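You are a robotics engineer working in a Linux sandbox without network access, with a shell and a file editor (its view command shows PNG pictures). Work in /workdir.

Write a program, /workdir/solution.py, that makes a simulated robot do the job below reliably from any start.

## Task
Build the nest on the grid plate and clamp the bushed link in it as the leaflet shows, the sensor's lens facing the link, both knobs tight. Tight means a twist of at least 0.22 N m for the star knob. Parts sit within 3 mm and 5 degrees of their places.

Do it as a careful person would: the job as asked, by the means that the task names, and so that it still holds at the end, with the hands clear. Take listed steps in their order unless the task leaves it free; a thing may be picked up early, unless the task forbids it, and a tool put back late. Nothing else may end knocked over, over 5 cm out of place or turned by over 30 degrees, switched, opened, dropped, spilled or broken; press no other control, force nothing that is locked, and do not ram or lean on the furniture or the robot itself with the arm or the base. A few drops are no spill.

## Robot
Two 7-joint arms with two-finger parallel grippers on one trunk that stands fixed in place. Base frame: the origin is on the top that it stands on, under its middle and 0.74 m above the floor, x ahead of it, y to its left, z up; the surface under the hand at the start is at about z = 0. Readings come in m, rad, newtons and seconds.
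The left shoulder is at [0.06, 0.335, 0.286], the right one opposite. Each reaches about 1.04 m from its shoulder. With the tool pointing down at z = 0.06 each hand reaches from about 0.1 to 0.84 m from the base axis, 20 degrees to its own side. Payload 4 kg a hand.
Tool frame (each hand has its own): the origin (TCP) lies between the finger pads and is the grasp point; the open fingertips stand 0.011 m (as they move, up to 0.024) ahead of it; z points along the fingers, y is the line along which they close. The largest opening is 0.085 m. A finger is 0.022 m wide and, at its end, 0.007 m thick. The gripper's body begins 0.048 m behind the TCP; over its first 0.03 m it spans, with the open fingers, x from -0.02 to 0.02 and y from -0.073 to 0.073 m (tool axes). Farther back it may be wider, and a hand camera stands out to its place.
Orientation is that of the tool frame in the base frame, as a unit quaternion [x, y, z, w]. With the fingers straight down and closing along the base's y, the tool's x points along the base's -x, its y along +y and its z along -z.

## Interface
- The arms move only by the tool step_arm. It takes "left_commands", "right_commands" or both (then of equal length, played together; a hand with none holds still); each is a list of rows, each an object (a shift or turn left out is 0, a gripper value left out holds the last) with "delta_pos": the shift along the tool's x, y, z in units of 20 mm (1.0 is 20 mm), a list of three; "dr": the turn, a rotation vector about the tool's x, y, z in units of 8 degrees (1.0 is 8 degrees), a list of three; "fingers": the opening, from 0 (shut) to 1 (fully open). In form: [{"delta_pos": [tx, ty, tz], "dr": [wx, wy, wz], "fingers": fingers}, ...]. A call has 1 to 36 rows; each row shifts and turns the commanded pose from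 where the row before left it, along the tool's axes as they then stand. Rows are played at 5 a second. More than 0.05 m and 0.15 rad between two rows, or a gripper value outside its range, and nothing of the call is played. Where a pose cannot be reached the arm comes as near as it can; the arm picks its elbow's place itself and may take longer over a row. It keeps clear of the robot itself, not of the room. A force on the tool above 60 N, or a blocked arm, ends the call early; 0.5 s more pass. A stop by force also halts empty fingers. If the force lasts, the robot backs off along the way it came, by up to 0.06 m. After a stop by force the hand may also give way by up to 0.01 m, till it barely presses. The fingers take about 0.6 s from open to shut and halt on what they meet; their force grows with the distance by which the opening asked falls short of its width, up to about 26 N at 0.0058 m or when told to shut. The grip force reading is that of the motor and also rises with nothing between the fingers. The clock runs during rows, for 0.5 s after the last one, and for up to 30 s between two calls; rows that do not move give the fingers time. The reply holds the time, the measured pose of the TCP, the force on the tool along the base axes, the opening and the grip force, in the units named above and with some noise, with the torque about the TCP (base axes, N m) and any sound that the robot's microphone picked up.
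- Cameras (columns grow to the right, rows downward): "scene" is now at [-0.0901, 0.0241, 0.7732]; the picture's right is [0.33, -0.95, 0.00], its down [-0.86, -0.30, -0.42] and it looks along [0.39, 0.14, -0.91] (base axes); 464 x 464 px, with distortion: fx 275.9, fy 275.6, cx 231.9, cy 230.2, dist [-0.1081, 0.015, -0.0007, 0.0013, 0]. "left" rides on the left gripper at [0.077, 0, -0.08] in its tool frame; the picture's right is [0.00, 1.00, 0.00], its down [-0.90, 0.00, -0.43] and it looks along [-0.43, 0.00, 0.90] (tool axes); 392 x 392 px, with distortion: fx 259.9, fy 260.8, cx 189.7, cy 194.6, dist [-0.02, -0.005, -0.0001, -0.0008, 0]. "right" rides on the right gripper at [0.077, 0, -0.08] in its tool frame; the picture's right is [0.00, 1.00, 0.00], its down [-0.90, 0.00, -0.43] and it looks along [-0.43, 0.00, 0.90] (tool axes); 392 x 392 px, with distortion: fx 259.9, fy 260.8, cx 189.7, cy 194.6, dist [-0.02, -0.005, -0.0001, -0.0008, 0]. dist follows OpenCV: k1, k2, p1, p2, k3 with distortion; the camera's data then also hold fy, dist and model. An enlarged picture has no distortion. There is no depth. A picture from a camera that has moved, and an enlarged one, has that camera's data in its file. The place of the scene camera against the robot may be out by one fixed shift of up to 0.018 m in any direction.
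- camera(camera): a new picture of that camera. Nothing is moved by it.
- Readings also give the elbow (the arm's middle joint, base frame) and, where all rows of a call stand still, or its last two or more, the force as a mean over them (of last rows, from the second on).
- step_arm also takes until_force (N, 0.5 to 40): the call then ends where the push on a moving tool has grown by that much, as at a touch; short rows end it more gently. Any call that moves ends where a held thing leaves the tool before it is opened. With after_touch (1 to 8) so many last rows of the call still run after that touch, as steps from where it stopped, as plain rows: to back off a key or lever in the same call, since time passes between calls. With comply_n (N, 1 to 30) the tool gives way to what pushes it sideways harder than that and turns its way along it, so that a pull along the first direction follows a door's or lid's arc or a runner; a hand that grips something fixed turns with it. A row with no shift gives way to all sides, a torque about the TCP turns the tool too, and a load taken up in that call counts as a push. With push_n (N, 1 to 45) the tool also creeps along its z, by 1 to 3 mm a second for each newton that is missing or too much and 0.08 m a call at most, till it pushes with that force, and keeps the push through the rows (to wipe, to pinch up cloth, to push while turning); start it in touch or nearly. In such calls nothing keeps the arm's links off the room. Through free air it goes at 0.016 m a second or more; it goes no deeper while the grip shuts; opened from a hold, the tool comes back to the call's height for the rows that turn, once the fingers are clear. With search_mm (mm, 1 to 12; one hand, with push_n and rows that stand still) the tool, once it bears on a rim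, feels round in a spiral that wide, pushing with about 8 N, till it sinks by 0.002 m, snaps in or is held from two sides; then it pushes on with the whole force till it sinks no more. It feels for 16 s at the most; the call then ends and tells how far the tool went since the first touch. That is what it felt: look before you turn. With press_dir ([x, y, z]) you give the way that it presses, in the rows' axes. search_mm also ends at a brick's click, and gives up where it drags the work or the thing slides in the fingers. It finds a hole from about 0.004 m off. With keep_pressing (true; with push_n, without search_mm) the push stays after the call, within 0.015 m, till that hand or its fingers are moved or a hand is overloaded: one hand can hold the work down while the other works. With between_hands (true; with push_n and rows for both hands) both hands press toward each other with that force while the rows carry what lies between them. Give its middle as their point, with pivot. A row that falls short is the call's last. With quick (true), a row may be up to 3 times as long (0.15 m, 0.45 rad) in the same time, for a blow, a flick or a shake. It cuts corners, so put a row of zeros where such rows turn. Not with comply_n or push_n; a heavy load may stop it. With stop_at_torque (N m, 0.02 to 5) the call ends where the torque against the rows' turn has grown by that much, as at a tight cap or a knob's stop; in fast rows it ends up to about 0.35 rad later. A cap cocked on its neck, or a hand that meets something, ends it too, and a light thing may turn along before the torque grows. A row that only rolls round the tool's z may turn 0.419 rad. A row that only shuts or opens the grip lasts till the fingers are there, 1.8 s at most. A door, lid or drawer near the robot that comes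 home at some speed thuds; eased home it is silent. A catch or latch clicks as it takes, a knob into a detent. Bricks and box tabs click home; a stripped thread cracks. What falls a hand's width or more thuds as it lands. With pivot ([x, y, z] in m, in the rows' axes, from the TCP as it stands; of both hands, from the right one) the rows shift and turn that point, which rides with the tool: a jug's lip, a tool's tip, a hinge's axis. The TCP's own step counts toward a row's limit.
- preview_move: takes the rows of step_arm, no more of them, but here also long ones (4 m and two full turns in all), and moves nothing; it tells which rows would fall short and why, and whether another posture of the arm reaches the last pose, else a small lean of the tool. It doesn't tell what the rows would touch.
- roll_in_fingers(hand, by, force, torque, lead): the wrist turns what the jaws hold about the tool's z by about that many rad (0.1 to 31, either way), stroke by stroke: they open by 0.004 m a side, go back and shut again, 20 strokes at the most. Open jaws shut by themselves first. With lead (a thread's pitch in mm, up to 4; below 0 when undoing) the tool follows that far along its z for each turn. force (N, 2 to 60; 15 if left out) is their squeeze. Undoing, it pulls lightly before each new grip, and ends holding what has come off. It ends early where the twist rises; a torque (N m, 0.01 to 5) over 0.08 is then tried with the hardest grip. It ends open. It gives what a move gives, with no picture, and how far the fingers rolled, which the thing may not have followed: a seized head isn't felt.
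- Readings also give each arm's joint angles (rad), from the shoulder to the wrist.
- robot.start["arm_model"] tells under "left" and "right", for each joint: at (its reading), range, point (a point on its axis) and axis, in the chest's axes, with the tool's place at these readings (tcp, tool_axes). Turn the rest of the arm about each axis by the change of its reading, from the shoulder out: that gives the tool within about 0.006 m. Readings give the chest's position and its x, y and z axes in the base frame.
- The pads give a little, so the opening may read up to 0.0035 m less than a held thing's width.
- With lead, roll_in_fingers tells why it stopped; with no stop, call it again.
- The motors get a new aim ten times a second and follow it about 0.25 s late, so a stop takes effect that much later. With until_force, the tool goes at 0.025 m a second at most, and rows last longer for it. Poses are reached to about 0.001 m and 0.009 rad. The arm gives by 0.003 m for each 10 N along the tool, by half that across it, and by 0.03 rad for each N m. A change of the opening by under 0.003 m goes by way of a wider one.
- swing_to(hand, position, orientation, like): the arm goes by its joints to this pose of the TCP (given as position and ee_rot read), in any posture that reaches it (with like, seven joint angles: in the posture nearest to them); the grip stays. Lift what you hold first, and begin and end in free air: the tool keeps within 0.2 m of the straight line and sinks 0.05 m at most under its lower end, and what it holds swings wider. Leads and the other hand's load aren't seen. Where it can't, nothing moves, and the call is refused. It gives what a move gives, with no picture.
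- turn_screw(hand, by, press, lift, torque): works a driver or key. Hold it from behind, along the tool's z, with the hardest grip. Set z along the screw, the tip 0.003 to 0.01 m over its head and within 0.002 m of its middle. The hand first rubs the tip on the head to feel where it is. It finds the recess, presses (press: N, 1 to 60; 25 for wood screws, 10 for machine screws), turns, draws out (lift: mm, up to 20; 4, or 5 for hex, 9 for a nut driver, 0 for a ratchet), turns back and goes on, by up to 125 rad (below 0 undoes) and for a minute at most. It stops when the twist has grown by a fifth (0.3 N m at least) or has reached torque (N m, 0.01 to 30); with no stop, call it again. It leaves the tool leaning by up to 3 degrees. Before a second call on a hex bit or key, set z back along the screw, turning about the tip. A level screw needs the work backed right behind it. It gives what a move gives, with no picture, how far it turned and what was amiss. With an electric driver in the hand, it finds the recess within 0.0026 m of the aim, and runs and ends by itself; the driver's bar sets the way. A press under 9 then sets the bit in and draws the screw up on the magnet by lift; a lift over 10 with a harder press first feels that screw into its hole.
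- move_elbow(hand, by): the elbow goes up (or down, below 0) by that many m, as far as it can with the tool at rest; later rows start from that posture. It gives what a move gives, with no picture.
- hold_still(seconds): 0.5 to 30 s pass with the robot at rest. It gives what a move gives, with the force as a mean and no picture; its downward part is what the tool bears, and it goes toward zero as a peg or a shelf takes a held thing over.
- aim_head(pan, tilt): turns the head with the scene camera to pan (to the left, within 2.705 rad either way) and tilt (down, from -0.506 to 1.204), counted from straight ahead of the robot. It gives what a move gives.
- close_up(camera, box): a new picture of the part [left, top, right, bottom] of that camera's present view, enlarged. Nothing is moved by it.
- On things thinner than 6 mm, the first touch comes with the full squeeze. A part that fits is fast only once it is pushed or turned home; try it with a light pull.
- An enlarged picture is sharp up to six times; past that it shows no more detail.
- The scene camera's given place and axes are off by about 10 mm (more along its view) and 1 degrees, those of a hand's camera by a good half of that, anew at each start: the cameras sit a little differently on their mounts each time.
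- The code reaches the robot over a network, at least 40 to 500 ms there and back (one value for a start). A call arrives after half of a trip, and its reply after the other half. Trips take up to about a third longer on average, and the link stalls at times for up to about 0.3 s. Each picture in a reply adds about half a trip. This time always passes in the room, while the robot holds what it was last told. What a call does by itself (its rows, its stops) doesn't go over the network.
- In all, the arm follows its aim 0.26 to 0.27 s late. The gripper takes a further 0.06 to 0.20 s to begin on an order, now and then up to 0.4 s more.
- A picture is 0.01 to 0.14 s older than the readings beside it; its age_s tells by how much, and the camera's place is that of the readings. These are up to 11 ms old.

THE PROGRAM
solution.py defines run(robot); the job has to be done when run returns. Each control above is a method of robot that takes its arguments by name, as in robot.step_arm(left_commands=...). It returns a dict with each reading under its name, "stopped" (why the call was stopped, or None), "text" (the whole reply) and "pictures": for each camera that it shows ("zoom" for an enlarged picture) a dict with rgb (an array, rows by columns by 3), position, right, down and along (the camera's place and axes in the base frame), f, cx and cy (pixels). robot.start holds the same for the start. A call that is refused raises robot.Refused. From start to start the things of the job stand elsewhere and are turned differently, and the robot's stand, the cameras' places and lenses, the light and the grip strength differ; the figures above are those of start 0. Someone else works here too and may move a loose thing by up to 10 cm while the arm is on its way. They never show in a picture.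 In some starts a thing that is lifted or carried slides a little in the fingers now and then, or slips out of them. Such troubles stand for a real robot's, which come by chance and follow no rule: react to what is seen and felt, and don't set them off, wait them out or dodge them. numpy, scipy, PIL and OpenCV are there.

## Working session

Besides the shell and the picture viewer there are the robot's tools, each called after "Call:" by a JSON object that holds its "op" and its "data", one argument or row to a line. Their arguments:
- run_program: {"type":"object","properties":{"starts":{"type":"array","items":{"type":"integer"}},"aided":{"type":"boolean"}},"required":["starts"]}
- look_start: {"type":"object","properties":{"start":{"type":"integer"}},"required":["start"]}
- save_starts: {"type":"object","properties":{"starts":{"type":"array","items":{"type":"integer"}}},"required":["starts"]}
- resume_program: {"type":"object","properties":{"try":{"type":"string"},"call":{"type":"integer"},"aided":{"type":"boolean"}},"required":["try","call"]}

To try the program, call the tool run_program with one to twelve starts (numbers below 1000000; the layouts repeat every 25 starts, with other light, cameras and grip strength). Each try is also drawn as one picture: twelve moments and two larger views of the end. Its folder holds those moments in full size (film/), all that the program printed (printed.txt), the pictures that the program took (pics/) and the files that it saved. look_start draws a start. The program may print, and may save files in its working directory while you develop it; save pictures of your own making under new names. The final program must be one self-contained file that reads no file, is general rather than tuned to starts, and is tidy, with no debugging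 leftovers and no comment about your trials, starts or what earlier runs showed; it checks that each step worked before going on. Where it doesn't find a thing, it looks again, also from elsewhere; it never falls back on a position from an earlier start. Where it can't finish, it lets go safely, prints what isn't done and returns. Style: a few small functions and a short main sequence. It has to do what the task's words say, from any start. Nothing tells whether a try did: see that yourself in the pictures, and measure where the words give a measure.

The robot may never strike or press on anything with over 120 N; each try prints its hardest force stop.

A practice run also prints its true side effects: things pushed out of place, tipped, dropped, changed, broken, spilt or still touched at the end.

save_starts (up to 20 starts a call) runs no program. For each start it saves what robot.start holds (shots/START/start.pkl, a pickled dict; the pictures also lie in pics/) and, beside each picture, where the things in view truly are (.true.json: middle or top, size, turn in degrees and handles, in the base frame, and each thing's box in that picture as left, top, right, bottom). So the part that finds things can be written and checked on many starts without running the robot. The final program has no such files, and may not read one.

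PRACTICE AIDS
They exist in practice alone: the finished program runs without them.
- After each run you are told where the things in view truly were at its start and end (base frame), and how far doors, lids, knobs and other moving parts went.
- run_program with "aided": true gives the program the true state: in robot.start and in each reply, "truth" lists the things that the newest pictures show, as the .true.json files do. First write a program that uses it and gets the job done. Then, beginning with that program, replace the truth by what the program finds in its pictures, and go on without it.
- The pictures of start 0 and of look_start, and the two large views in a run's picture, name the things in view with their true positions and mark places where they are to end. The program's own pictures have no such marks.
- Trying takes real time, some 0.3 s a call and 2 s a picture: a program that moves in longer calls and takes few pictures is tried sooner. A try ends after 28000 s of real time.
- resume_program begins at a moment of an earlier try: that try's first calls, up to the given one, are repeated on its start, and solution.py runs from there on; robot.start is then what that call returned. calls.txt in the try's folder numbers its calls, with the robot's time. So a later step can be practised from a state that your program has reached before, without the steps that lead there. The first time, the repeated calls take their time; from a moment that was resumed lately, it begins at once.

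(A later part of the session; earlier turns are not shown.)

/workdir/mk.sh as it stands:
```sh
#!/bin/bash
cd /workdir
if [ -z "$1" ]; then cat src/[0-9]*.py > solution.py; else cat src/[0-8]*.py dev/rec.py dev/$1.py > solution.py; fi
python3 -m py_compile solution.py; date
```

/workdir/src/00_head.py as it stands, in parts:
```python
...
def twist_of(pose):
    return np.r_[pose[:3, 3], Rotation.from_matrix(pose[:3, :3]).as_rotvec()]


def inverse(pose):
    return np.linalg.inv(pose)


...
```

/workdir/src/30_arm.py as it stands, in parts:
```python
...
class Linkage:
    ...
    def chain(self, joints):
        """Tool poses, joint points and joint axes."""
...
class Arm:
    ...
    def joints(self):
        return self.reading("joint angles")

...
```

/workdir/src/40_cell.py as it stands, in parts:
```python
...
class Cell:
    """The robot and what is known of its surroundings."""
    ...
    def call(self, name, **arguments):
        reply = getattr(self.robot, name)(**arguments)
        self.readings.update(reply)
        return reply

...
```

```bash
cd /workdir && grep -v -E "^(left_|right_|chest|head|t:|$)|travel" runs/007_start0/printed.txt | cut -c1-170 | head -190
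```

```text
['pad', 'sensor', 'pin', 'post', 'post', 'link', 'bush', 'strap', 'washer', 'strap', 'washer', 'knob', 'knob', 'stand', 'board', 'pad', 'pad', 'pin']
pad [0.247 0.39  0.   ] left cost 2.9 tilt -20 18:43:04
    refit [-0.106 -0.184  0.   ] 0.0 0.88
     hover t 101.3 err [-0.19  0.1  -0.74] [-0.1   0.45 -0.13] F [-0.1, 0.3, -0.6] T [0.02, 0.01, 0.01] open 0.0335 0.0 None
     down t 104.5 err [ 0.51 -0.5  -0.34] [ 0.01 -0.02  0.31] F [0.8, -0.6, -0.2] T [0.0, 0.01, -0.01] open 0.0335 0.2 None
     settled t 110.2 err [-0.09 -0.6   0.46] [ 0.03 -0.02 -0.27] F [0.0, -1.4, -0.7] T [0.03, 0.01, 0.05] open 0.0335 0.0 None
     shut t 111.4 err [-0.19 -0.6   0.46] [ 0.03 -0.02 -0.27] F [-0.1, -0.2, -0.5] T [0.01, -0.01, 0.02] open 0.0237 25.2 None
     up t 113.6  F [-0.4, 0.7, -1.6] T [0.01, -0.02, 0.02] open 0.0237 25.8 None
    inhand [-0.077  0.361  0.64 ] [ 0.003  0.428 -0.   ] 0.86
     over t 128.1 err [-0.   -0.61  0.19] [ 0.02 -0.03 -0.16] F [1.0, 0.1, -1.3] T [-0.01, 0.0, -0.04] open 0.0237 26.1 None
    inhand [0.024 0.362 0.122] [-0.021 -0.217  0.   ] 0.89
     in t 131.8 err [-0.   -0.21 -0.01] [ 0.04  0.12 -0.03] F [-0.2, 0.4, 0.6] T [0.01, 0.0, 0.0] open 0.0237 25.9 None
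       
     open t 133.6 err [-0.   -0.31 -0.01] [ 0.04  0.12 -0.03] F [-0.6, -0.2, -0.3] T [-0.01, 0.04, -0.01] open 0.0342 0.0 None
    placed [-0.424  0.148 -1.177] 0.7 0.0 0.81
pad [0.148 0.374 0.   ] right cost 3.2 tilt -20 18:44:08
    refit [-0.566 -0.051  0.   ] 0.0 0.88
     hover t 161.3 err [-0.6  -0.23  0.46] [-0.13 -0.04  0.23] F [-0.2, -0.1, 0.1] T [-0.01, -0.03, 0.01] open 0.0341 0.0 None
     down t 164.7 err [-0.9  -0.43  0.06] [-0.2   0.01 -0.23] F [0.1, 0.7, 0.2] T [0.03, -0.02, -0.03] open 0.0341 0.1 None
     settled t 170.3 err [ 0.7  -0.43  0.36] [0.1  0.03 0.06] F [0.6, 0.1, 0.1] T [-0.01, 0.02, 0.02] open 0.0341 0.0 None
     shut t 171.6 err [1.2  0.27 1.16] [-0.05 -0.04 -0.04] F [-0.3, 0.4, 0.9] T [0.03, 0.01, 0.0] open 0.0235 26.0 None
     up t 173.8  F [-0.2, 0.9, -1.7] T [0.01, -0.03, -0.02] open 0.0235 25.9 None
    inhand [-0.214 -0.558  0.767] [-0.121  0.446  0.   ] 0.8
     over t 183.5 err [-0.01  0.41  0.09] [ 0.01 -0.02 -0.03] F [-0.6, 0.0, -0.7] T [0.02, 0.02, 0.01] open 0.0235 25.5 None
    inhand [-0.014 -0.577  0.662] [-0.014  0.587 -0.   ] 0.56
     in t 186.1 err [ 0.19 -0.19 11.69] [-0.11 -0.02 -0.01] F [0.5, -0.3, -1.1] T [0.0, 0.01, -0.07] open 0.0235 25.8 stopped in row 7 (right hand): the force on the tool
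       
     search t 195.0 err [-0.61 -2.29 -0.71] [2.2  0.34 1.22] F [0.5, -0.7, 0.2] T [-0.04, 0.01, 0.01] open 0.0239 25.6 stopped in row 3 (right hand): it sank and bears ag
right joints a
     open t 196.2 err [-0.61 -2.29 -0.81] [2.2  0.34 1.22] F [0.1, -0.4, -0.2] T [-0.02, 0.0, -0.01] open 0.034 0.1 None
    placed [-0.469 -0.683  0.325] 0.3 0.0 0.69
pad [0.23  0.643 0.   ] left cost 2.1 tilt -10 18:45:29
    refit [0.483 0.126 0.   ] 0.0 0.88
     hover t 217.3 err [0.26 0.33 0.04] [0.12 0.13 0.04] F [-0.2, 0.3, -0.2] T [-0.03, 0.01, -0.04] open 0.0342 0.1 None
     down t 220.7 err [0.46 0.13 0.44] [0.12 0.13 0.04] F [0.5, -0.5, 0.4] T [0.0, 0.0, -0.02] open 0.0342 0.1 None
     settled t 226.3 err [-0.64 -0.37 -0.76] [-0.22 -0.01 -0.04] F [-0.5, 0.2, 0.4] T [0.0, -0.02, -0.01] open 0.0342 0.1 None
     shut t 227.6 err [-0.54 -0.37 -0.56] [-0.22 -0.01 -0.04] F [-0.1, -0.1, 0.5] T [-0.03, 0.04, -0.01] open 0.0237 25.9 None
     up t 230.0  F [0.2, 0.3, -0.6] T [-0.01, -0.03, 0.02] open 0.0237 25.2 None
    inhand [-0.873  0.262  1.168] [-0.246  0.443  0.   ] 0.84
     over t 240.6 err [0.76 0.4  0.19] [-0.37 -0.25  0.35] F [0.3, 0.3, -1.1] T [0.0, -0.02, 0.0] open 0.0237 25.8 None
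    inhand [-0.451  0.269  0.073] [-0.248 -0.335  0.   ] 0.85
     in t 244.2 err [-0.14  0.3  -0.21] [ 0.22 -0.16 -0.05] F [0.3, 1.0, 1.4] T [0.07, 0.01, 0.02] open 0.0237 26.0 None
       
     open t 245.4 err [-0.34  0.3  -1.21] [ 0.22 -0.16 -0.05] F [0.0, 0.2, 0.2] T [0.02, 0.01, -0.03] open 0.0339 0.0 None
    placed [-0.681 -0.037 -0.954] 0.7 0.0 0.88
pin [0.561 0.433 0.   ] left cost 1.0 tilt 0 18:46:29
    refit [-0.046  0.173  0.   ] 0.0 0.58
     hover t 261.9 err [ 0.45 -0.07  0.91] [ 0.25 -0.4   0.27] F [0.4, 0.4, -0.6] T [-0.02, 0.02, 0.01] open 0.0332 0.0 None
     down t 265.4 err [-0.25 -0.87 -0.19] [0.08 0.08 0.27] F [0.1, -0.8, 0.2] T [-0.02, 0.02, -0.01] open 0.0332 0.0 None
     settled t 271.1 err [-0.65  0.03 -0.09] [ 0.08  0.08 -0.22] F [0.6, 1.0, 0.0] T [-0.01, 0.0, -0.01] open 0.0332 0.0 None
     shut t 272.3 err [-0.55  0.03 -0.09] [ 0.08  0.08 -0.22] F [0.1, 0.3, 0.6] T [0.0, 0.0, 0.0] open 0.0241 26.0 None
     up t 274.7  F [-0.4, -0.4, -0.8] T [-0.01, 0.01, -0.01] open 0.0241 26.3 None
    inhand [-0.791 -0.402  0.071] [-0.329  0.576 -0.   ] 0.62
     over t 286.1 err [-0.49  0.17  0.69] [ 0.16 -0.27 -0.24] F [-0.5, 0.7, -1.1] T [-0.01, -0.01, -0.01] open 0.0241 25.3 None
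    inhand [ 0.538 -0.564 -1.351] [ 0.022  0.165 -0.   ] 0.59
     in t 289.8 err [ 0.61 -0.33 -0.01] [-0.05 -0.13 -0.24] F [2.5, 0.9, 1.8] T [0.05, -0.1, 0.02] open 0.0241 25.9 None
       
     open t 291.1 err [-0.29  0.07 -1.81] [-0.01  0.03  0.01] F [-0.2, -0.2, 0.9] T [0.01, -0.01, -0.03] open 0.0328 0.1 None
    placed [-0.452  0.358 -1.038] 1.5 -0.0 0.66
pin [0.153 0.639 0.   ] left cost 1.9 tilt -10 18:47:26
    refit [0.141 0.386 0.   ] 0.0 0.6
     hover t 307.6 err [ 0.53 -0.3   0.89] [ 0.45  0.19 -0.05] F [0.6, -0.1, -0.1] T [0.0, 0.02, 0.02] open 0.0328 0.0 None
     down t 311.0 err [ 0.43 -0.2  -1.41] [ 0.1  -0.38  0.  ] F [-0.6, 0.2, 0.3] T [0.0, -0.02, -0.01] open 0.0328 0.1 None
     settled t 316.9 err [-0.67 -0.5  -0.61] [ 0.13 -0.34  0.51] F [-0.3, -0.5, 0.0] T [0.03, 0.03, 0.04] open 0.0328 0.1 None
     shut t 318.1 err [-0.67 -0.3  -0.41] [ 0.18 -0.44  0.52] F [-0.5, -0.5, -0.2] T [0.01, -0.02, -0.01] open 0.0238 25.8 None
     up t 320.5  F [-0.2, 0.0, -0.8] T [0.04, -0.04, 0.02] open 0.0238 25.9 None
    inhand [-0.258 -0.406  0.061] [-0.026 -0.21  -0.   ] 0.6
     over t 331.4 err [ 0.71 -0.37  0.79] [-0.3   0.1  -0.26] F [-0.2, -0.6, 0.1] T [-0.01, -0.02, -0.03] open 0.0238 25.7 None
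    inhand [-0.138 -0.214 -0.059] [-0.306 -0.351 -0.   ] 0.59
     in t 335.1 err [-0.09 -0.37 -0.11] [-0.15 -0.23  0.22] F [0.0, -0.1, 4.4] T [0.03, 0.03, -0.03] open 0.0238 26.0 None
       
     open t 337.2 err [-0.09 -0.37 -0.11] [-0.15 -0.23  0.22] F [0.4, 0.4, -0.3] T [-0.02, 0.0, -0.03] open 0.033 0.1 None
    placed [ 0.48  -0.658 -0.517] 1.0 0.0 0.64
post [0.355 0.356 0.   ] left cost 0.9 tilt 0 18:48:16
    refit [-0.238  0.513  0.   ] 0.0 0.77
     hover t 352.4 err [-0.36  0.39 -0.03] [-0.07  0.25 -0.11] F [-0.2, 0.4, -0.6] T [0.0, 0.01, 0.02] open 0.0296 0.0 None
     down t 355.6 err [ 0.44 -0.31  0.77] [-0.07  0.25 -0.11] F [-0.2, 0.1, -0.1] T [0.0, -0.02, 0.02] open 0.0296 0.1 None
     settled t 361.2 err [-0.36 -0.01 -0.23] [-0.07  0.25 -0.11] F [-0.2, -0.4, 0.5] T [-0.02, 0.02, 0.08] open 0.0296 0.1 None
     shut t 362.4 err [-0.46  0.09  0.67] [-0.07  0.25 -0.11] F [0.1, 0.6, -0.2] T [0.03, 0.0, 0.03] open 0.0196 25.8 None
     up t 364.6  F [0.8, 0.6, -1.0] T [-0.04, -0.03, 0.0] open 0.0196 25.4 None
    inhand [-0.898 -0.489  0.989] [-0.055  1.128  0.   ] 0.63
     over t 374.8 err [ 0.51  0.24 -0.31] [ 0.14  0.   -0.19] F [0.4, -0.6, -0.6] T [0.0, -0.01, -0.04] open 0.0196 25.7 None
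    inhand [-1.645 -0.61   2.324] [-0.163  2.185  0.   ] 0.77
     in t 378.5 err [ 0.21 -0.06 -0.21] [0.11 0.11 0.42] F [-1.6, 0.5, 2.7] T [-0.02, 0.02, 0.01] open 0.0196 25.7 None
       
     open t 379.7 err [ 0.31 -0.06 -1.31] [0.11 0.11 0.42] F [0.7, 0.8, 0.0] T [-0.02, 0.0, 0.02] open 0.03 0.2 None
    placed [-0.306  0.566  0.531] 0.1 -0.0 0.76
post [0.482 0.148 0.   ] left cost 0.1 tilt 0 18:49:06
    refit [0.294 1.007 0.   ] 0.0 0.73
     hover t 391.5 err [-0.59 -0.01 -0.03] [0.19 0.17 0.38] F [0.1, 0.2, -0.8] T [-0.01, -0.01, 0.03] open 0.03 0.0 None
     down t 394.8 err [ 0.71 -0.11 -0.93] [-0.14  0.08 -0.09] F [0.3, -1.2, 0.0] T [0.02, -0.02, 0.0] open 0.03 0.1 None
     settled t 400.5 err [ 0.51 -0.51  0.17] [-0.22 -0.06 -0.09] F [0.4, 0.3, -0.3] T [0.0, 0.0, 0.0] open 0.03 0.1 None
     shut t 401.9 err [ 0.51 -0.51  0.17] [-0.14  0.08  0.38] F [0.4, 0.6, 0.5] T [0.01, 0.08, 0.04] open 0.0199 25.5 None
     up t 404.2  F [-0.2, 0.7, -1.9] T [-0.02, -0.02, -0.02] open 0.0199 25.6 None
    inhand [-1.563  0.623  2.214] [ 0.119  2.056 -0.   ] 0.71
     over t 413.2 err [ 0.32 -0.92 -0.01] [ 0.05  0.25 -0.06] F [0.2, -0.8, -1.0] T [-0.01, -0.02, -0.01] open 0.0199 25.7 None
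    inhand [-1.469  0.602  2.111] [ 0.179  2.041 -0.   ] 0.75
     in t 416.9 err [-0.18  0.28 -0.11] [ 0.17 -0.19 -0.06] F [-0.6, 0.2, 2.4] T [-0.03, 0.04, 0.01] open 0.0199 25.6 None
       
     open t 418.1 err [-0.18  0.38 -1.51] [ 0.17 -0.19 -0.06] F [-0.4, 0.1, -0.5] T [0.02, 0.02, 0.0] open 0.0299 0.0 None
    placed [ 0.504 -0.143  0.152] 0.1 -0.0 0.76
sensor [0.612 0.585 0.   ] left cost 1.4 tilt 0 18:49:44
    refit [ 0.107 -0.167  0.   ] -0.5 0.75
     hover t 432.6 err [-0.71 -0.23  0.64] [ 0.36 -0.   -0.43] F [0.8, 0.5, -0.6] T [0.01, 0.01, -0.05] open 0.0321 0.0 None
     down t 436.1 err [-0.91  0.27 -0.76] [-0.11 -0.04  0.18] F [-0.1, -0.2, -0.5] T [0.03, -0.02, 0.01] open 0.0321 0.0 None
     settled t 441.7 err [-0.01  0.67  0.64] [ 0.14 -0.07 -0.18] F [1.0, -0.6, 0.4] T [0.06, -0.05, -0.02] open 0.0321 0.2 None
     shut t 443.1 err [0.09 0.67 0.84] [ 0.14 -0.07 -0.18] F [-0.1, -0.2, 0.3] T [0.0, -0.02, -0.03] open 0.0219 25.2 None
     up t 445.3  F [0.9, -0.1, -1.2] T [-0.02, -0.01, 0.0] open 0.0219 25.8 None
    inhand [ 0.829 -0.464  0.173] [-0.48   1.138  0.   ] 0.74
     over t 455.1 err [ 0.01 -0.05  0.09] [-0.19  0.03  0.23] F [0.0, 0.8, -1.7] T [0.01, 0.01, -0.01] open 0.0219 26.4 None
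    inhand [ 0.982 -0.557 -0.147] [-0.361  0.941  0.   ] 0.65
     in t 458.8 err [ 0.21 -0.15 -0.11] [0.39 0.49 0.23] F [-2.0, 0.1, 4.4] T [0.01, 0.13, 0.0] open 0.0219 25.8 None
       
     open t 460.6 err [ 0.31 -0.15 -0.11] [0.39 0.49 0.23] F [-0.3, -0.7, 0.2] T [0.03, 0.02, 0.0] open 0.0322 0.0 None
    placed [1.395 0.609 0.945] 1.1 0.2 0.78
link [ 0.204 -0.19   0.   ] left cost 0.3 tilt 0 18:50:21
    refit [0.877 0.066 0.   ] -0.2 0.77
     hover t 476.0 err [0.02 0.02 0.26] [ 0.01  0.11 -0.23] F [0.1, 0.9, 0.1] T [0.01, 0.0, 0.0] open 0.0581 0.0 None
     down t 479.4 err [-1.18 -0.98 -0.94] [ 0.01  0.11 -0.23] F [-0.2, -0.6, -0.4] T [-0.01, 0.01, 0.0] open 0.0581 0.0 None
     settled t 485.0 err [-0.18 -0.38  0.16] [ 0.01  0.11 -0.23] F [-0.4, 0.3, 0.1] T [0.02, -0.02, -0.02] open 0.0581 0.1 None
     shut t 487.7 err [0.32 0.42 0.26] [ 0.09 -0.24 -0.  ] F [0.7, 1.1, 0.7] T [-0.07, 0.01, 0.02] open 0.0481 25.5 None
     up t 490.7  F [-0.2, 0.0, -3.7] T [0.0, -0.03, -0.02] open 0.0481 25.6 None
    inhand [ 0.434 -0.622  0.003] [-0.166 -0.118  0.135] 0.73
     over t 501.2 err [ 0.35 -0.7   0.39] [ 0.09 -0.01 -0.06] F [-0.7, 0.0, -4.1] T [0.02, -0.01, 0.02] open 0.0481 25.9 None
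    inhand [ 0.381 -0.62  -0.078] [-0.175 -0.184  0.14 ] 0.74
     in t 505.5 err [ 0.05 -0.4  -0.31] [ 0.09 -0.01 -0.06] F [-0.3, 0.0, -2.6] T [0.08, -0.01, -0.01] open 0.0481 25.9 stopped in row 15 (left hand): the force on the to
       
     open t 507.0 err [ 0.35 -0.6  -0.31] [-0.03 -0.01 -0.06] F [-0.4, 1.0, 0.8] T [0.01, 0.0, 0.02] open 0.059 0.1 None
    placed [ 0.742 -0.1   -0.223] 0.2 -0.2 0.74
bush [0.325 0.672 0.   ] left cost 3.0 tilt 0 18:51:16
    refit [ 0.204 -0.158  0.   ] 0.0 0.8
     hover t 523.0 err [-0.1  -0.44  1.05] [0.25 0.06 0.04] F [0.9, 0.1, -0.3] T [-0.01, -0.02, -0.02] open 0.0454 0.1 None
     down t 526.4 err [-0.9  -0.14 -0.65] [0.25 0.06 0.04] F [-0.2, -0.6, -0.1] T [0.03, -0.01, -0.01] open 0.0454 0.0 None
     settled t 532.1 err [-0.6  -0.24  0.25] [-0.11  0.02  0.04] F [-0.2, 0.3, 0.2] T [0.01, 0.01, 0.0] open 0.0454 0.1 None
     shut t 533.9 err [-0.7  -0.14  0.35] [-0.11  0.02  0.04] F [0.0, -0.3, -0.1] T [-0.02, -0.02, 0.01] open 0.0348 26.0 None
     up t 536.1  F [-0.3, -1.1, -0.3] T [0.01, 0.0, 0.01] open 0.0348 25.6 None
    inhand [-0.412 -0.555  0.043] [-0.216 -0.375 -0.   ] 0.75
     over t 547.2 err [0.83 0.72 0.29] [ 0.02  0.05 -0.11] F [-0.5, -0.1, -0.2] T [0.0, -0.03, 0.0] open 0.0348 25.4 None
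    inhand [-0.161 -0.53  -0.216] [-0.351  0.091  0.   ] 0.78
     in t 552.1 err [ 0.93 -0.18 -0.61] [-0.   -0.11  0.3 ] F [-0.3, -0.3, -0.5] T [0.02, 0.02, 0.01] open 0.0348 26.1 None
       
     open t 553.5 err [ 0.83 -0.18 -0.71] [-0.   -0.11  0.3 ] F [0.3, -0.5, -0.4] T [0.01, -0.02, -0.05] open 0.0455 0.0 None
    placed [ 0.144 -0.112 -0.609] 0.7 -0.0 0.78
strap [ 0.541 -0.169  0.   ] right cost 1.9 tilt 0 18:52:11
    refit [ 0.336 -0.009  0.   ] 0.0 0.72
     hover t 572.7 err [-0.24  0.31  0.27] [-0.06  0.15 -0.21] F [-0.6, 0.3, 0.7] T [0.0, 0.02, -0.01] open 0.034 0.1 None
     down t 576.1 err [-0.24  0.81  0.07] [-0.06  0.15  0.31] F [0.0, 0.3, 0.3] T [0.01, 0.0, -0.03] open 0.034 0.1 None
     settled t 581.8 err [ 0.76 -0.19  1.17] [ 0.12 -0.3  -0.21] F [-0.6, -0.4, 0.9] T [0.0, 0.01, 0.02] open 0.034 0.0 None
     shut t 583.0 err [ 0.66 -0.19  1.07] [ 0.12 -0.3  -0.21] F [0.4, -0.8, 0.5] T [0.13, 0.06, 0.04] open 0.0239 25.8 None
     up t 585.2  F [-0.3, -0.7, -3.1] T [0.01, -0.03, -0.03] open 0.0239 25.5 None
    inhand [-0.241 -0.173  1.218] [-0.133  0.061  0.   ] 0.85
     over t 596.8 err [ 0.34  0.07 -0.01] [ 0.04  0.   -0.09] F [0.6, 0.1, -2.4] T [0.02, -0.02, -0.03] open 0.0239 25.8 None
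    inhand [-0.189 -0.211  1.136] [-0.113  0.062 -0.   ] 0.86
     in t 601.8 err [ 0.34  0.07 -0.21] [ 0.04  0.   -0.09] F [0.8, 0.1, -1.0] T [-0.03, 0.07, 0.0] open 0.0239 25.4 None
       
     open t 603.2 err [ 0.34  0.07 -0.21] [ 0.04 -0.11 -0.09] F [-0.6, -1.0, 1.1] T [0.0, 0.02, 0.0] open 0.0337 0.2 None
    placed [ 0.191  0.332 -1.164] 0.3 0.3 0.82
strap [ 0.315 -0.244  0.   ] left cost 1.8 tilt 0 18:53:05
    refit [ 0.362 -0.461  0.   ] 0.3 0.81
     hover t 627.3 err [0.24 0.06 0.37] [-0.07 -0.09  0.22] F [-0.9, 0.0, 0.1] T [-0.01, 0.04, -0.02] open 0.0336 0.1 None
     down t 630.7 err [ 0.14  0.16 -0.33] [-0.07 -0.09  0.22] F [0.3, 0.3, 1.4] T [-0.01, 0.03, 0.0] open 0.0336 0.1 None
     settled t 636.4 err [-0.66 -0.34 -0.23] [-0.07 -0.09  0.22] F [-0.4, -0.8, -1.1] T [-0.03, 0.0, -0.02] open 0.0336 0.0 None
     shut t 637.9 err [-0.76 -0.04  0.97] [-0.16 -0.02  0.22] F [-0.4, 0.2, 0.5] T [-0.12, -0.01, 0.02] open 0.024 26.2 None
     up t 640.1  F [-0.3, -0.9, -3.1] T [-0.03, -0.02, 0.02] open 0.024 25.4 None
    inhand [-0.513  0.624  1.09 ] [ 0.072 -0.32   0.   ] 0.86
     over t 650.4 err [-0.05  0.68  0.09] [-0.21 -0.18 -0.29] F [0.1, -0.4, -3.1] T [0.0, 0.01, 0.02] open 0.024 25.9 None
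    inhand [-0.492  0.599  0.838] [-0.014 -0.106  0.   ] 0.84
     in t 653.6 err [-0.75  0.68 17.79] [-0.21 -0.18  0.17] F [1.1, 0.6, -2.9] T [0.01, -0.01, -0.03] open 0.024 26.1 stopped in row 10 (left hand): the force on the tool
       
     search t 657.9 err [ 0.85  1.58 -0.71] [0.02 0.05 0.17] F [0.0, 0.1, -1.8] T [-0.01, 0.04, 0.02] open 0.024 25.9 stopped in row 3 (left hand): it sank and bears agai
left joints allow a tur
     open t 659.6 err [ 0.75  1.48 -0.71] [0.02 0.05 0.17] F [0.5, 0.8, 0.6] T [0.0, 0.01, 0.03] open 0.0336 0.0 None
    placed [-0.101  0.704 -1.391] 0.1 0.3 0.85
washer [0.484 0.515 0.008] left cost 0.9 tilt 0 18:54:15
    refit [ 0.256 -0.217  0.   ] 0.0 0.95
     hover t 673.1 err [ 0.14  0.32 -0.71] [-0.07  0.09 -0.09] F [-1.0, -1.0, -0.2] T [0.0, 0.02, 0.02] open 0.0357 0.1 None
     down t 676.3 err [-0.56  0.42  0.29] [ 0.07 -0.09  0.17] F [0.3, 0.3, 0.1] T [0.02, -0.01, 0.0] open 0.0357 0.1 None
     settled t 682.1 err [-0.06  0.62 -0.81] [-0.11  0.34  0.17] F [0.3, -0.9, 0.1] T [-0.01, 0.01, 0.0] open 0.0357 0.0 None
     shut t 683.5 err [-0.16  0.42  0.59] [-0.11  0.34  0.17] F [0.5, 0.6, 0.7] T [-0.05, -0.01, -0.01] open 0.026 26.0 None
     up t 685.8  F [0.2, -0.1, 0.5] T [0.02, 0.0, 0.02] open 0.026 25.9 None
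    inhand [-0.291 -0.538  0.338] [ 0.118 -0.18  -0.   ] 0.87
     over t 696.1 err [-0.13 -0.54  0.19] [ 0.05 -0.21 -0.35] F [-0.1, 0.0, 0.0] T [-0.03, -0.01, 0.0] open 0.026 26.0 None
    inhand [-0.176 -0.542  0.186] [0.066 0.012 0.   ] 0.87
     in t 699.3 err [-0.03  0.36  5.59] [ 0.16 -0.09  0.11] F [-0.2, -0.4, 1.2] T [-0.02, -0.02, 0.02] open 0.026 25.8 stopped in row 10 (left hand): the force on the too
       
     search t 704.8 err [ -0.43  -0.44 -11.91] [ 0.74 -0.55 -0.01] F [0.7, -0.2, -0.6] T [-0.02, -0.01, 0.01] open 0.0255 25.6 stopped in row 3 (left hand): it sank and b
left joints allo
     open t 706.6 err [ -0.43  -0.44 -11.91] [ 0.74 -0.55 -0.01] F [0.0, 0.1, 0.7] T [-0.01, -0.03, 0.01] open 0.0364 0.0 None
    placed [-0.666  0.122 -0.435] 0.2 -0.0 0.85
washer [0.467 0.457 0.008] left cost 0.9 tilt 0 18:55:22
```

View /workdir/runs/007_start0/film.png

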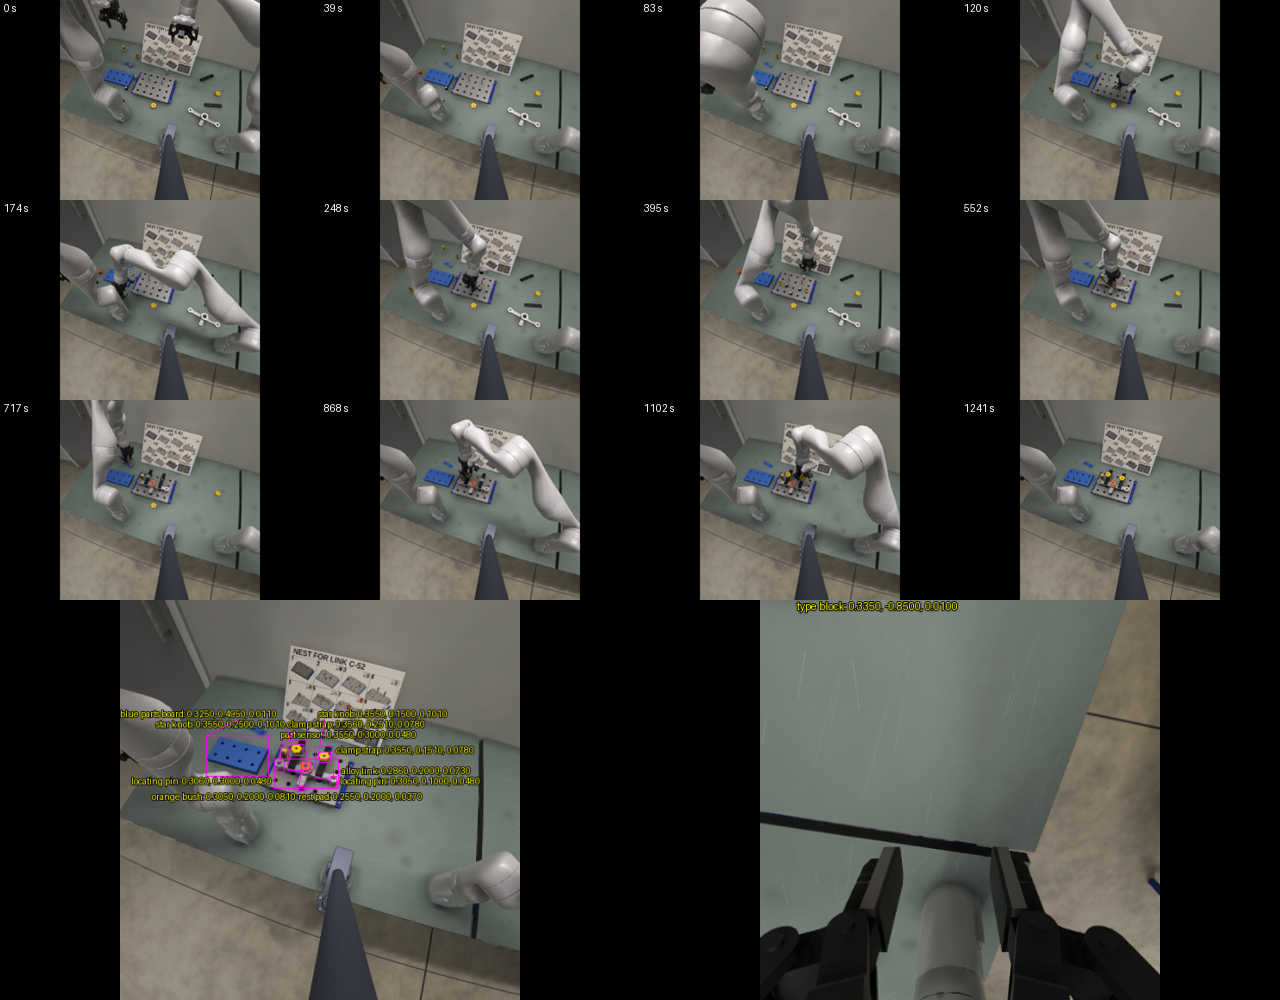

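```bash
cd /workdir && grep -v -E "^(left_|right_|chest|head|t:|$)|travel" runs/007_start0/printed.txt | cut -c1-170 | tail -n +191 | grep -v -E "hover|down|settled"; echo; grep -v -E "^(left_|right_|chest|head|t:|$)" runs/007_start2/printed.txt | cut -c1-170 | grep -v -E "hover|settled" | tail -n +18 | head -48; grep -c . runs/007_start0/calls.txt; sed -n 60,75p runs/007_start0/calls.txt | cut -c1-200
```

```text
    refit [-0.404  0.811  0.   ] 0.0 0.94
     shut t 730.4 err [ 0.8  -0.71  0.59] [ 0.36 -0.3  -0.25] F [-0.8, 0.0, -0.5] T [0.02, -0.01, 0.01] open 0.0259 25.3 None
     up t 732.6  F [0.9, 0.0, -0.6] T [0.01, -0.03, -0.05] open 0.0259 25.4 None
    inhand [-0.614  0.837  0.306] [0.012 0.066 0.   ] 0.83
     over t 743.1 err [0.06 0.11 0.29] [-0.05 -0.14 -0.16] F [0.8, -0.1, -0.4] T [0.01, -0.01, -0.02] open 0.0259 25.5 None
    inhand [-0.411  0.802 -0.011] [0.08 0.28 0.  ] 0.82
     in t 746.5 err [ 0.16 -0.09  5.49] [-0.05 -0.14 -0.16] F [0.0, 0.7, 0.5] T [-0.02, 0.0, 0.0] open 0.0259 25.4 stopped in row 11 (left hand): the force on the tool ch
       
     search t 755.4 err [  0.46   1.51 -20.21] [-0.62 -0.25 -0.17] F [0.4, -1.2, -0.2] T [0.06, 0.0, 0.0] open 0.0257 25.5 stopped in row 3 (left hand): it sank and bears
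left joints allow a tur
     open t 756.6 err [  0.46   1.51 -20.41] [-0.62 -0.25 -0.17] F [0.2, 1.1, -0.4] T [0.01, -0.04, -0.01] open 0.0364 0.1 None
    placed [ 0.168  0.62  -0.616] 0.3 -0.0 0.86
knob [0.183 0.156 0.   ] right cost 0.8 tilt 0 18:56:32
    refit [ 0.207 -0.468  0.   ] -0.1 0.37
     shut t 789.1 err [-0.21  0.97  0.87] [ 0.   -0.   -0.05] F [0.1, 0.4, 0.6] T [-0.03, -0.01, -0.03] open 0.0347 25.4 None
     up t 791.4  F [0.5, -0.6, 0.0] T [-0.04, 0.01, 0.04] open 0.0347 25.8 None
    inhand [ 0.475 -0.577 -0.345] [-0.113  0.352  0.   ] 0.39
     over t 802.4 err [ 0.24 -0.54  1.09] [ 0.34  0.23 -0.13] F [-0.2, -0.7, 0.5] T [0.01, 0.01, -0.02] open 0.0347 25.4 None
    inhand [ 1.102 -0.276 -2.378] [-0.176 -5.054 -0.   ] 0.37
     in t 805.1 err [ 2.04 -0.84  7.89] [-0.11  0.   -0.25] F [0.2, -3.2, 1.1] T [0.03, 0.06, 0.0] open 0.0334 25.9 stopped in row 7 (right hand): the force on the tool c
       
     roll t 867.9 err [-0.06 -1.14  4.39] [  -0.94   -0.13 -110.52] F [0.7, 0.4, -0.2] T [0.0, -0.02, 0.02] open 0.0509 0.1 None
fingers rolled: 14.486
strokes: 6
     roll t 928.2 err [-0.26 -0.84  2.29] [  -0.13    0.4  -110.58] F [0.6, -0.6, 0.1] T [-0.01, 0.01, 0.02] open 0.0509 0.1 None
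fingers rolled: 12.566
strokes: 5
     roll t 997.1 err [ 0.34 -1.04  0.69] [ 0.46  0.46 -0.02] F [0.9, -0.1, -0.3] T [0.01, -0.02, 0.03] open 0.0509 0.0 the twist at the wrist rose to the torque asked fo
fingers rolled: 11.222
strokes: 6
stopped: the twist at the wrist rose to the torque
     open t 998.3 err [ 0.34 -1.04  0.69] [ 0.46  0.46 -0.02] F [-0.2, -0.4, 0.1] T [-0.03, -0.02, 0.0] open 0.0415 0.1 None
    placed [-0.374 -0.073 -0.175] 0.3 -7.7 0.73
knob [ 0.416 -0.264  0.   ] right cost 0.6 tilt 0 19:01:06
    refit [-0.413 -0.659  0.   ] 1.7 0.36
     shut t 1022.4 err [0.01 0.16 0.07] [-0.33  0.1   0.11] F [-0.4, 0.5, 0.1] T [-0.02, 0.0, -0.04] open 0.0335 25.6 None
     up t 1024.6  F [0.6, 0.7, -0.1] T [-0.01, -0.01, 0.02] open 0.0335 26.2 None
    inhand [ 0.965  0.068 -0.991] [ 0.063 -0.248  0.   ] 0.43
     over t 1034.5 err [0.29 0.29 0.19] [ 0.21 -0.01  0.06] F [0.5, -0.4, -0.7] T [0.01, 0.0, -0.01] open 0.0335 25.8 None
    inhand [ 0.091  0.096 -0.153] [ 0.036 -0.8    0.   ] 0.41
     in t 1037.2 err [ 0.19 -0.21  7.39] [ 0.21 -0.01 -0.06] F [-1.6, -0.5, 0.7] T [0.01, 0.03, -0.03] open 0.0335 26.1 stopped in row 7 (right hand): the force on the to
       
     roll t 1101.4 err [-0.01  0.29  3.79] [   0.43   -0.6  -130.15] F [-1.0, 0.2, 0.6] T [0.04, -0.01, 0.0] open 0.0508 0.1 None
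fingers rolled: 14.835
strokes: 6
     roll t 1162.0 err [ 0.69 -0.11  2.99] [  -0.43    0.26 -130.  ] F [-0.3, -0.7, 0.4] T [-0.01, -0.03, 0.05] open 0.0508 0.0 None
fingers rolled: 12.566
strokes: 5
     roll t 1229.9 err [-0.61 -0.41  1.49] [1.24 1.02 0.51] F [0.6, 0.0, -0.1] T [-0.01, -0.01, 0.02] open 0.0508 0.1 the twist at the wrist rose to the torque asked for
fingers rolled: 10.786
strokes: 6
stopped: the twist at the wrist rose to the torqu
     open t 1231.1 err [-0.61 -0.41  1.49] [1.24 1.02 0.51] F [-0.7, 0.9, -0.2] T [0.0, 0.01, -0.04] open 0.0416 0.1 None
    placed [ 0.282 -0.357 -0.469] 0.2 -4.0 0.42
real 1463.5793118476868 19:05:28 

  travel left [0.111 0.612 0.266] off 2.3 dt 3.1 [-1.279 -0.005  0.126  2.002 -0.002  1.145  0.003] dq 0.13
['pad', 'pad', 'pad', 'sensor', 'pin', 'pin', 'post', 'post', 'link', 'bush', 'strap', 'washer', 'strap', 'washer', 'knob', 'knob']
pad [0.264 0.307 0.   ] right cost 1.8 tilt 0 18:43:02
  travel right [0.264 0.307 0.092] off 7.2 dt 11.3 [ 1.257  1.065  0.016  0.796 -0.01   1.279  0.059] 
    refit [0.062 0.113 0.   ] 0.0 0.75
     down t 105.5 err [ 1.54 -0.21 -1.54] [ 0.   -0.    0.05] F [0.0, 0.1, 0.0] T [0.0, -0.03, 0.02] open 0.0336 0.0 None
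     shut t 112.6 err [ 0.24 -0.11 -0.04] [ 0.   -0.    0.05] F [-0.1, -0.9, -0.3] T [-0.01, 0.0, 0.02] open 0.0241 21.9 None
     up t 115.0  F [0.6, 0.2, -1.2] T [0.03, 0.01, 0.0] open 0.0241 21.7 None
    inhand [-0.715  0.225  0.45 ] [-0.108 -0.198 -0.   ] 0.81
  travel right [0.255 0.1   0.1  ] off 2.3 dt 5.2 [ 1.286  0.625  0.206  1.717 -0.159  0.817 -0.75 ] 
     over t 126.1 err [0.24 0.85 0.09] [ 0.26 -0.2   0.39] F [-0.1, 0.5, -0.8] T [-0.02, -0.05, -0.03] open 0.0241 22.0 None
    inhand [-0.688  0.247  0.497] [-0.108  0.049 -0.   ] 0.86
     in t 129.8 err [ 0.64 -0.65 -0.51] [ 0.34  0.04 -0.08] F [0.3, 2.6, 0.4] T [0.07, 0.03, 0.03] open 0.0241 22.1 None
       
     open t 131.6 err [ 1.14 -1.45 -1.51] [ 0.1   0.13 -0.08] F [-0.5, 0.6, -1.0] T [-0.01, -0.01, 0.01] open 0.034 0.0 None
    placed [ 0.384 -0.671 -1.047] 0.2 -0.0 0.94
pad [0.401 0.584 0.   ] left cost 2.2 tilt -10 18:44:05
  travel right [ 0.111 -0.612  0.266] off 3.4 dt 8.4 [-0.073 -0.106  1.253  2.019  0.11   1.154 -0.113] dq 1.32
  travel left [0.404 0.584 0.096] off 1.4 dt 3.7 [-0.742  0.665 -0.244  1.698  0.262  0.976  0.229] 
    refit [-0.384 -0.191  0.   ] 0.0 0.87
     down t 155.8 err [ 0.03  0.85 -0.16] [-0.11  0.11  0.06] F [0.2, 0.8, 0.5] T [0.0, -0.01, -0.03] open 0.0337 0.0 None
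     shut t 162.7 err [ 0.43 -0.35  0.94] [-0.11  0.11  0.06] F [-0.2, -0.8, 1.4] T [-0.02, 0.0, 0.0] open 0.024 21.7 None
     up t 164.9  F [0.3, -0.6, -0.6] T [-0.02, 0.06, 0.0] open 0.024 21.9 None
    inhand [-0.362  0.408  0.43 ] [ 0.029  0.533 -0.   ] 0.87
left arm fell short by 276 mm: stopped in row 10 (left hand): the held thing left the tool; the commanded pose is now the measured one
  travel left [0.258 0.199 0.105] off 2.5 dt 6.5 [ 0.044  0.41  -0.602  2.288  0.253  0.698 -0.578] 
     over t 177.1 err [0.56 0.31 0.49] [ 0.33 -0.22 -0.29] F [-0.3, 0.0, -0.3] T [-0.01, 0.01, 0.02] open 0.0001 17.5 None
    inhand [-0.638  0.097 -0.353] [-0.03   0.336 -0.   ] 0.26
     in t 180.8 err [ 1.16 -0.89 -2.01] [ 0.05  0.16 -0.03] F [0.0, -0.1, -0.6] T [0.01, 0.01, -0.02] open 0.0001 17.5 None
       
     open t 182.2 err [ 1.26 -0.89 -1.91] [ 0.05  0.16 -0.03] F [-0.1, 0.7, -0.8] T [-0.01, -0.03, 0.0] open 0.0339 0.0 None
    placed [-0.621  0.47   3.697] 0.1 0.0 0.11
pad [0.463 0.395 0.   ] left cost 1.9 tilt -10 18:45:08
  travel left [0.465 0.398 0.096] off 2.9 dt 5.6 [-0.408  0.623 -0.227  1.789  0.023  0.876 -0.709] 
    refit [-0.015 -0.229  0.   ] 0.0 0.85
     down t 199.9 err [ 0.25 -0.18  0.04] [-0.23  0.22 -0.21] F [0.4, -0.6, -0.4] T [0.0, -0.01, -0.01] open 0.0339 0.1 None
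     shut t 207.0 err [ 0.25 -0.28  0.04] [-0.25  0.1   0.31] F [0.4, 0.2, -0.1] T [0.01, 0.0, -0.02] open 0.0239 21.5 None
     up t 209.2  F [-0.4, -0.2, -1.3] T [0.03, 0.01, 0.01] open 0.0239 21.5 None
    inhand [-0.15   0.388  0.345] [-0.     0.725 -0.   ] 0.87
  travel left [0.207 0.148 0.104] off 3.5 dt 5.0 [ 0.332  0.438 -0.703  2.293  0.368  0.724 -0.539] 
     over t 219.8 err [-0.21  0.03  0.29] [-0.04  0.02 -0.  ] F [-0.5, 0.9, -0.8] T [0.0, -0.03, -0.04] open 0.0239 21.9 None
    inhand [ 0.198  0.401 -0.477] [-0.073 -0.17  -0.   ] 0.88
     in t 223.5 err [ 0.69  0.03 -0.61] [-0.04  0.02 -0.  ] F [-0.2, 0.1, -1.5] T [0.0, -0.02, 0.0] open 0.0239 21.6 None
       
     open t 224.7 err [ 0.69  0.03 -0.61] [-0.04  0.01  0.15] F [-0.8, 0.4, 0.6] T [0.0, 0.0, -0.02] open 0.034 0.0 None
    placed [ 0.528 -0.306 -1.101] 0.7 0.0 0.82
pin [0.515 0.426 0.   ] left cost 0.8 tilt 0 18:46:01
  travel left [0.515 0.426 0.092] off 2.3 dt 5.6 [-0.33   0.632 -0.175  1.751  0.152  0.768 -0.794] 
464
60 113.6 s step_arm
61 113.9 s close_up
62 120.2 s step_arm
63 122.3 s move_elbow
64 123.9 s step_arm
65 125.3 s step_arm
66 126.7 s step_arm
67 128.1 s step_arm
68 128.4 s close_up
69 131.8 s step_arm
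70 133.6 s step_arm
71 136.0 s step_arm
72 136.3 s close_up
73 144.8 s step_arm
74 153.5 s step_arm
75 154.7 s step_arm
```

```bash
cd /workdir && cat > dev/x4.py <<'E'
def run(robot):
    cell=Cell(robot); a=cell.arms[0]
    P0=a.pose
    def go(rows,name,**k):
        cell.call('step_arm',left_commands=[{'delta_pos':[x/20 for x in r[:3]],'dr':[x/8 for x in r[3:]]} for r in rows],**k)
        d=twist_of(inverse(P0)@a.pose); fk=twist_of(inverse(F0)@a.linkage.chain(a.joints[None])[0][0])
        print(name,np.round(d[:3]*1000,1),np.round(np.degrees(d[3:]),2),np.round(np.degrees(fk[3:]),2),cell.readings['t'])
    F0=a.linkage.chain(a.joints[None])[0][0]
    Z=[0]*6
    for i in range(2): go([Z]*3,'rest')
    for i in range(10): go([[.25,0,0,0,0,0],Z],'x%.2f'%(.25*i+.25))
    for i in range(6): go([[-.25,0,0,0,0,0],Z],'x%.2f'%(2.5-.25*i-.25))
    for i in range(10): go([[0,0,0,.1,0,0],Z],'rx%.1f'%(.1*i+.1))
    go([[0,0,0,-1,0,0],[-1,0,0,0,0,0],Z],'back')
    for i in range(3):
        go([[0,0,2,0,0,0]]*10+[Z],'z20'); go([Z]*3,'rest'); go([[0,0,-2,0,0,0]]*10+[Z],'z0')
    for i in range(2):
        go([[0,0,2,0,0,0]]*10+[Z],'z20 uf',until_force=6); go([[0,0,-20,0,0,0]]+[Z],'z0')
    for i in range(2):
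        go([[30,10,20,0,0,5]]*6+[Z]*2,'far'); go([[0,0,0,0,0,-5],[-30,-10,-20,0,0,0]]*6+[Z]*2,'home')
E
./mk.sh x4
```

```text
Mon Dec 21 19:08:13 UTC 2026
```

Call:
{"op": "run_program", "data": {
  "starts": [0],
  "aided": true
}}

```text
start 0: the program ran to its end; ended at 79 s after 46 calls; force stops 0; side effects: none; picture: runs/008_start0/film.png
truly, at the start (base frame, m): rest pad middle [0.247, 0.39, 0.019], turned 144.0 degrees; part sensor middle [0.612, 0.585, 0.03], turned -53.0 degrees; locating pin middle [0.561, 0.433, 0.03], turned 92.0 degrees; heel post middle [0.355, 0.356, 0.027], turned -50.0 degrees; heel post middle [0.482, 0.148, 0.027], turned 15.0 degrees; alloy link middle [0.185, -0.186, 0.017], turned -103.0 degrees; orange bush middle [0.325, 0.672, 0.018], turned -85.0 degrees; clamp strap middle [0.541, -0.169, 0.006], turned 42.0 degrees; thick washer middle [0.484, 0.515, 0.011], turned -107.0 degrees; clamp strap middle [0.315, -0.244, 0.006], turned 13.0 degrees; thick washer middle [0.467, 0.457, 0.011], turned -107.0 degrees; star knob middle [0.183, 0.156, 0.011], turned 83.0 degrees; star knob middle [0.416, -0.264, 0.011], turned -97.0 degrees; leaflet middle [0.619, 0.175, 0.133], turned -93.0 degrees; washer stand middle [0.476, 0.486, 0.006], turned -107.0 degrees; blue parts board middle [0.325, 0.495, 0.011], turned -90.0 degrees
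truly, at the end (base frame, m): rest pad middle [0.148, 0.374, 0.019], turned -78.0 degrees; rest pad middle [0.247, 0.39, 0.019], turned 144.0 degrees; part sensor middle [0.612, 0.585, 0.03], turned -53.0 degrees; locating pin middle [0.561, 0.433, 0.03], turned 92.0 degrees; heel post middle [0.355, 0.356, 0.027], turned -50.0 degrees; heel post middle [0.482, 0.148, 0.027], turned 15.0 degrees; alloy link middle [0.185, -0.186, 0.017], turned -103.0 degrees; orange bush middle [0.325, 0.672, 0.018], turned -85.0 degrees; clamp strap middle [0.541, -0.169, 0.006], turned 42.0 degrees; thick washer middle [0.484, 0.515, 0.011], turned -107.0 degrees; clamp strap middle [0.315, -0.244, 0.006], turned 13.0 degrees; thick washer middle [0.467, 0.457, 0.011], turned -107.0 degrees; star knob middle [0.183, 0.156, 0.011], turned 83.0 degrees; star knob middle [0.416, -0.264, 0.011], turned -97.0 degrees; leaflet middle [0.619, 0.175, 0.133], turned -93.0 degrees; washer stand middle [0.476, 0.486, 0.006], turned -107.0 degrees
0.9 -0.6  0. ] [0. 0. 0.] [-0.    0.14 -0.13] 7.6
x1.25 [ 0.9 -0.6  0. ] [0. 0. 0.] [-0.    0.14 -0.13] 8.8
x1.50 [ 0.9 -0.6  0. ] [0. 0. 0.] [-0.    0.14 -0.13] 10.0
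x1.75 [ 0.9 -0.6  0. ] [0. 0. 0.] [-0.    0.14 -0.13] 11.2
x2.00 [ 0.9 -0.6  0. ] [0. 0. 0.] [-0.    0.14 -0.13] 12.4
x2.25 [ 1.8 -0.7  0.1] [0. 0. 0.] [-0.07  0.07 -0.08] 13.6
x2.50 [ 1.8 -0.7  0.1] [0. 0. 0.] [-0.07  0.07 -0.08] 14.9
x2.25 [ 1.8 -0.7  0.1] [0. 0. 0.] [-0.07  0.07 -0.08] 16.1
x2.00 [1.3 0.7 0.3] [0. 0. 0.] [-0.06  0.04 -0.13] 17.3
x1.75 [1.3 0.7 0.2] [0. 0. 0.] [-0.06  0.04 -0.13] 18.5
x1.50 [ 0.9 -0.4  0.2] [0. 0. 0.] [-0.05  0.04 -0.13] 19.8
x1.25 [ 1.  -0.4  0.2] [0. 0. 0.] [-0.05  0.04 -0.13] 21.0
x1.00 [-0.4 -0.2  0.5] [0. 0. 0.] [-0. -0. -0.] 22.2
rx0.1 [-0.4 -0.2  0.4] [0. 0. 0.] [-0. -0. -0.] 23.4
rx0.2 [-0.4 -0.2  0.4] [0. 0. 0.] [-0. -0. -0.] 24.6
rx0.3 [-0.4 -0.2  0.4] [0. 0. 0.] [-0. -0. -0.] 25.9
rx0.4 [-0.3 -0.1  0.4] [ 0.46 -0.23  0.  ] [ 0.45 -0.09 -0.09] 27.1
rx0.5 [-0.3 -0.1  0.4] [ 0.46 -0.23  0.  ] [ 0.45 -0.09 -0.09] 28.3
rx0.6 [-0.3 -0.1  0.4] [ 0.46 -0.23  0.  ] [ 0.45 -0.09 -0.09] 29.5
rx0.7 [-0.4 -0.2  0.4] [ 0.46 -0.23  0.  ] [ 0.45 -0.09 -0.09] 30.7
rx0.8 [-0.3 -0.1  0.4] [ 0.46 -0.23  0.  ] [ 0.45 -0.09 -0.09] 32.0
rx0.9 [-0.1  0.3  0.3] [ 0.8  -0.11  0.11] [0.78 0.04 0.04] 33.1
rx1.0 [-0.1  0.3  0.2] [ 0.8  -0.11  0.11] [0.78 0.04 0.04] 34.4
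back [-0.9  0.3  0. ] [0.11 0.23 0.  ] [ 0.02  0.26 -0.09] 35.8
z20 [-0.6  0.4 20.3] [0.11 0.23 0.  ] [-0.01  0.29 -0.09] 38.8
rest [-0.6  0.4 20.1] [0.11 0.23 0.  ] [-0.01  0.23 -0.09] 40.2
z0 [-0.3  0.2  0.5] [0.11 0.23 0.  ] [0.02 0.26 0.02] 43.4
z20 [-0.4 -0.9 19.9] [0.11 0.23 0.  ] [0.06 0.34 0.01] 46.4
rest [-0.5 -0.8 19.6] [0.11 0.23 0.  ] [0.01 0.23 0.02] 47.8
z0 [-0.8  0.1  0.1] [0.11 0.23 0.  ] [0.02 0.26 0.03] 50.9
z20 [-0.5  0.3 19.8] [0.11 0.23 0.  ] [ 0.01  0.28 -0.09] 53.9
rest [-0.5  0.3 19.6] [0.11 0.23 0.  ] [ 0.01  0.28 -0.09] 55.3
z0 [-0.1 -0.2  0.2] [0.11 0.23 0.  ] [ 0.07  0.38 -0.05] 58.3
z20 uf [ 0.  -0.1 20.5] [0.11 0.23 0.  ] [ 0.04  0.33 -0.1 ] 61.3
z0 [ 0.8 -0.4  0.9] [0. 0. 0.] [-0.01  0.14 -0.08] 62.5
z20 uf [ 0.3  0.  20.2] [0. 0. 0.] [-0.03  0.21 -0.11] 65.6
z0 [0.2 1.3 0.5] [0. 0. 0.] [-0.03 -0.   -0.01] 66.8
far [161.   95.8 118.9] [ 0.   -0.23 30.02] [ 0.02 -0.09 29.82] 69.2
home [-0.8  1.3  0.1] [ 0.   -0.11  0.  ] [-0.05 -0.13  0.01] 72.8
far [160.4  97.4 120.5] [ 0.    0.23 30.13] [-0.    0.25 30.  ] 75.2
home [ 0.5  1.1 -0.1] [-0.11  0.    0.  ] [-0.17  0.04 -0.21] 78.8
```

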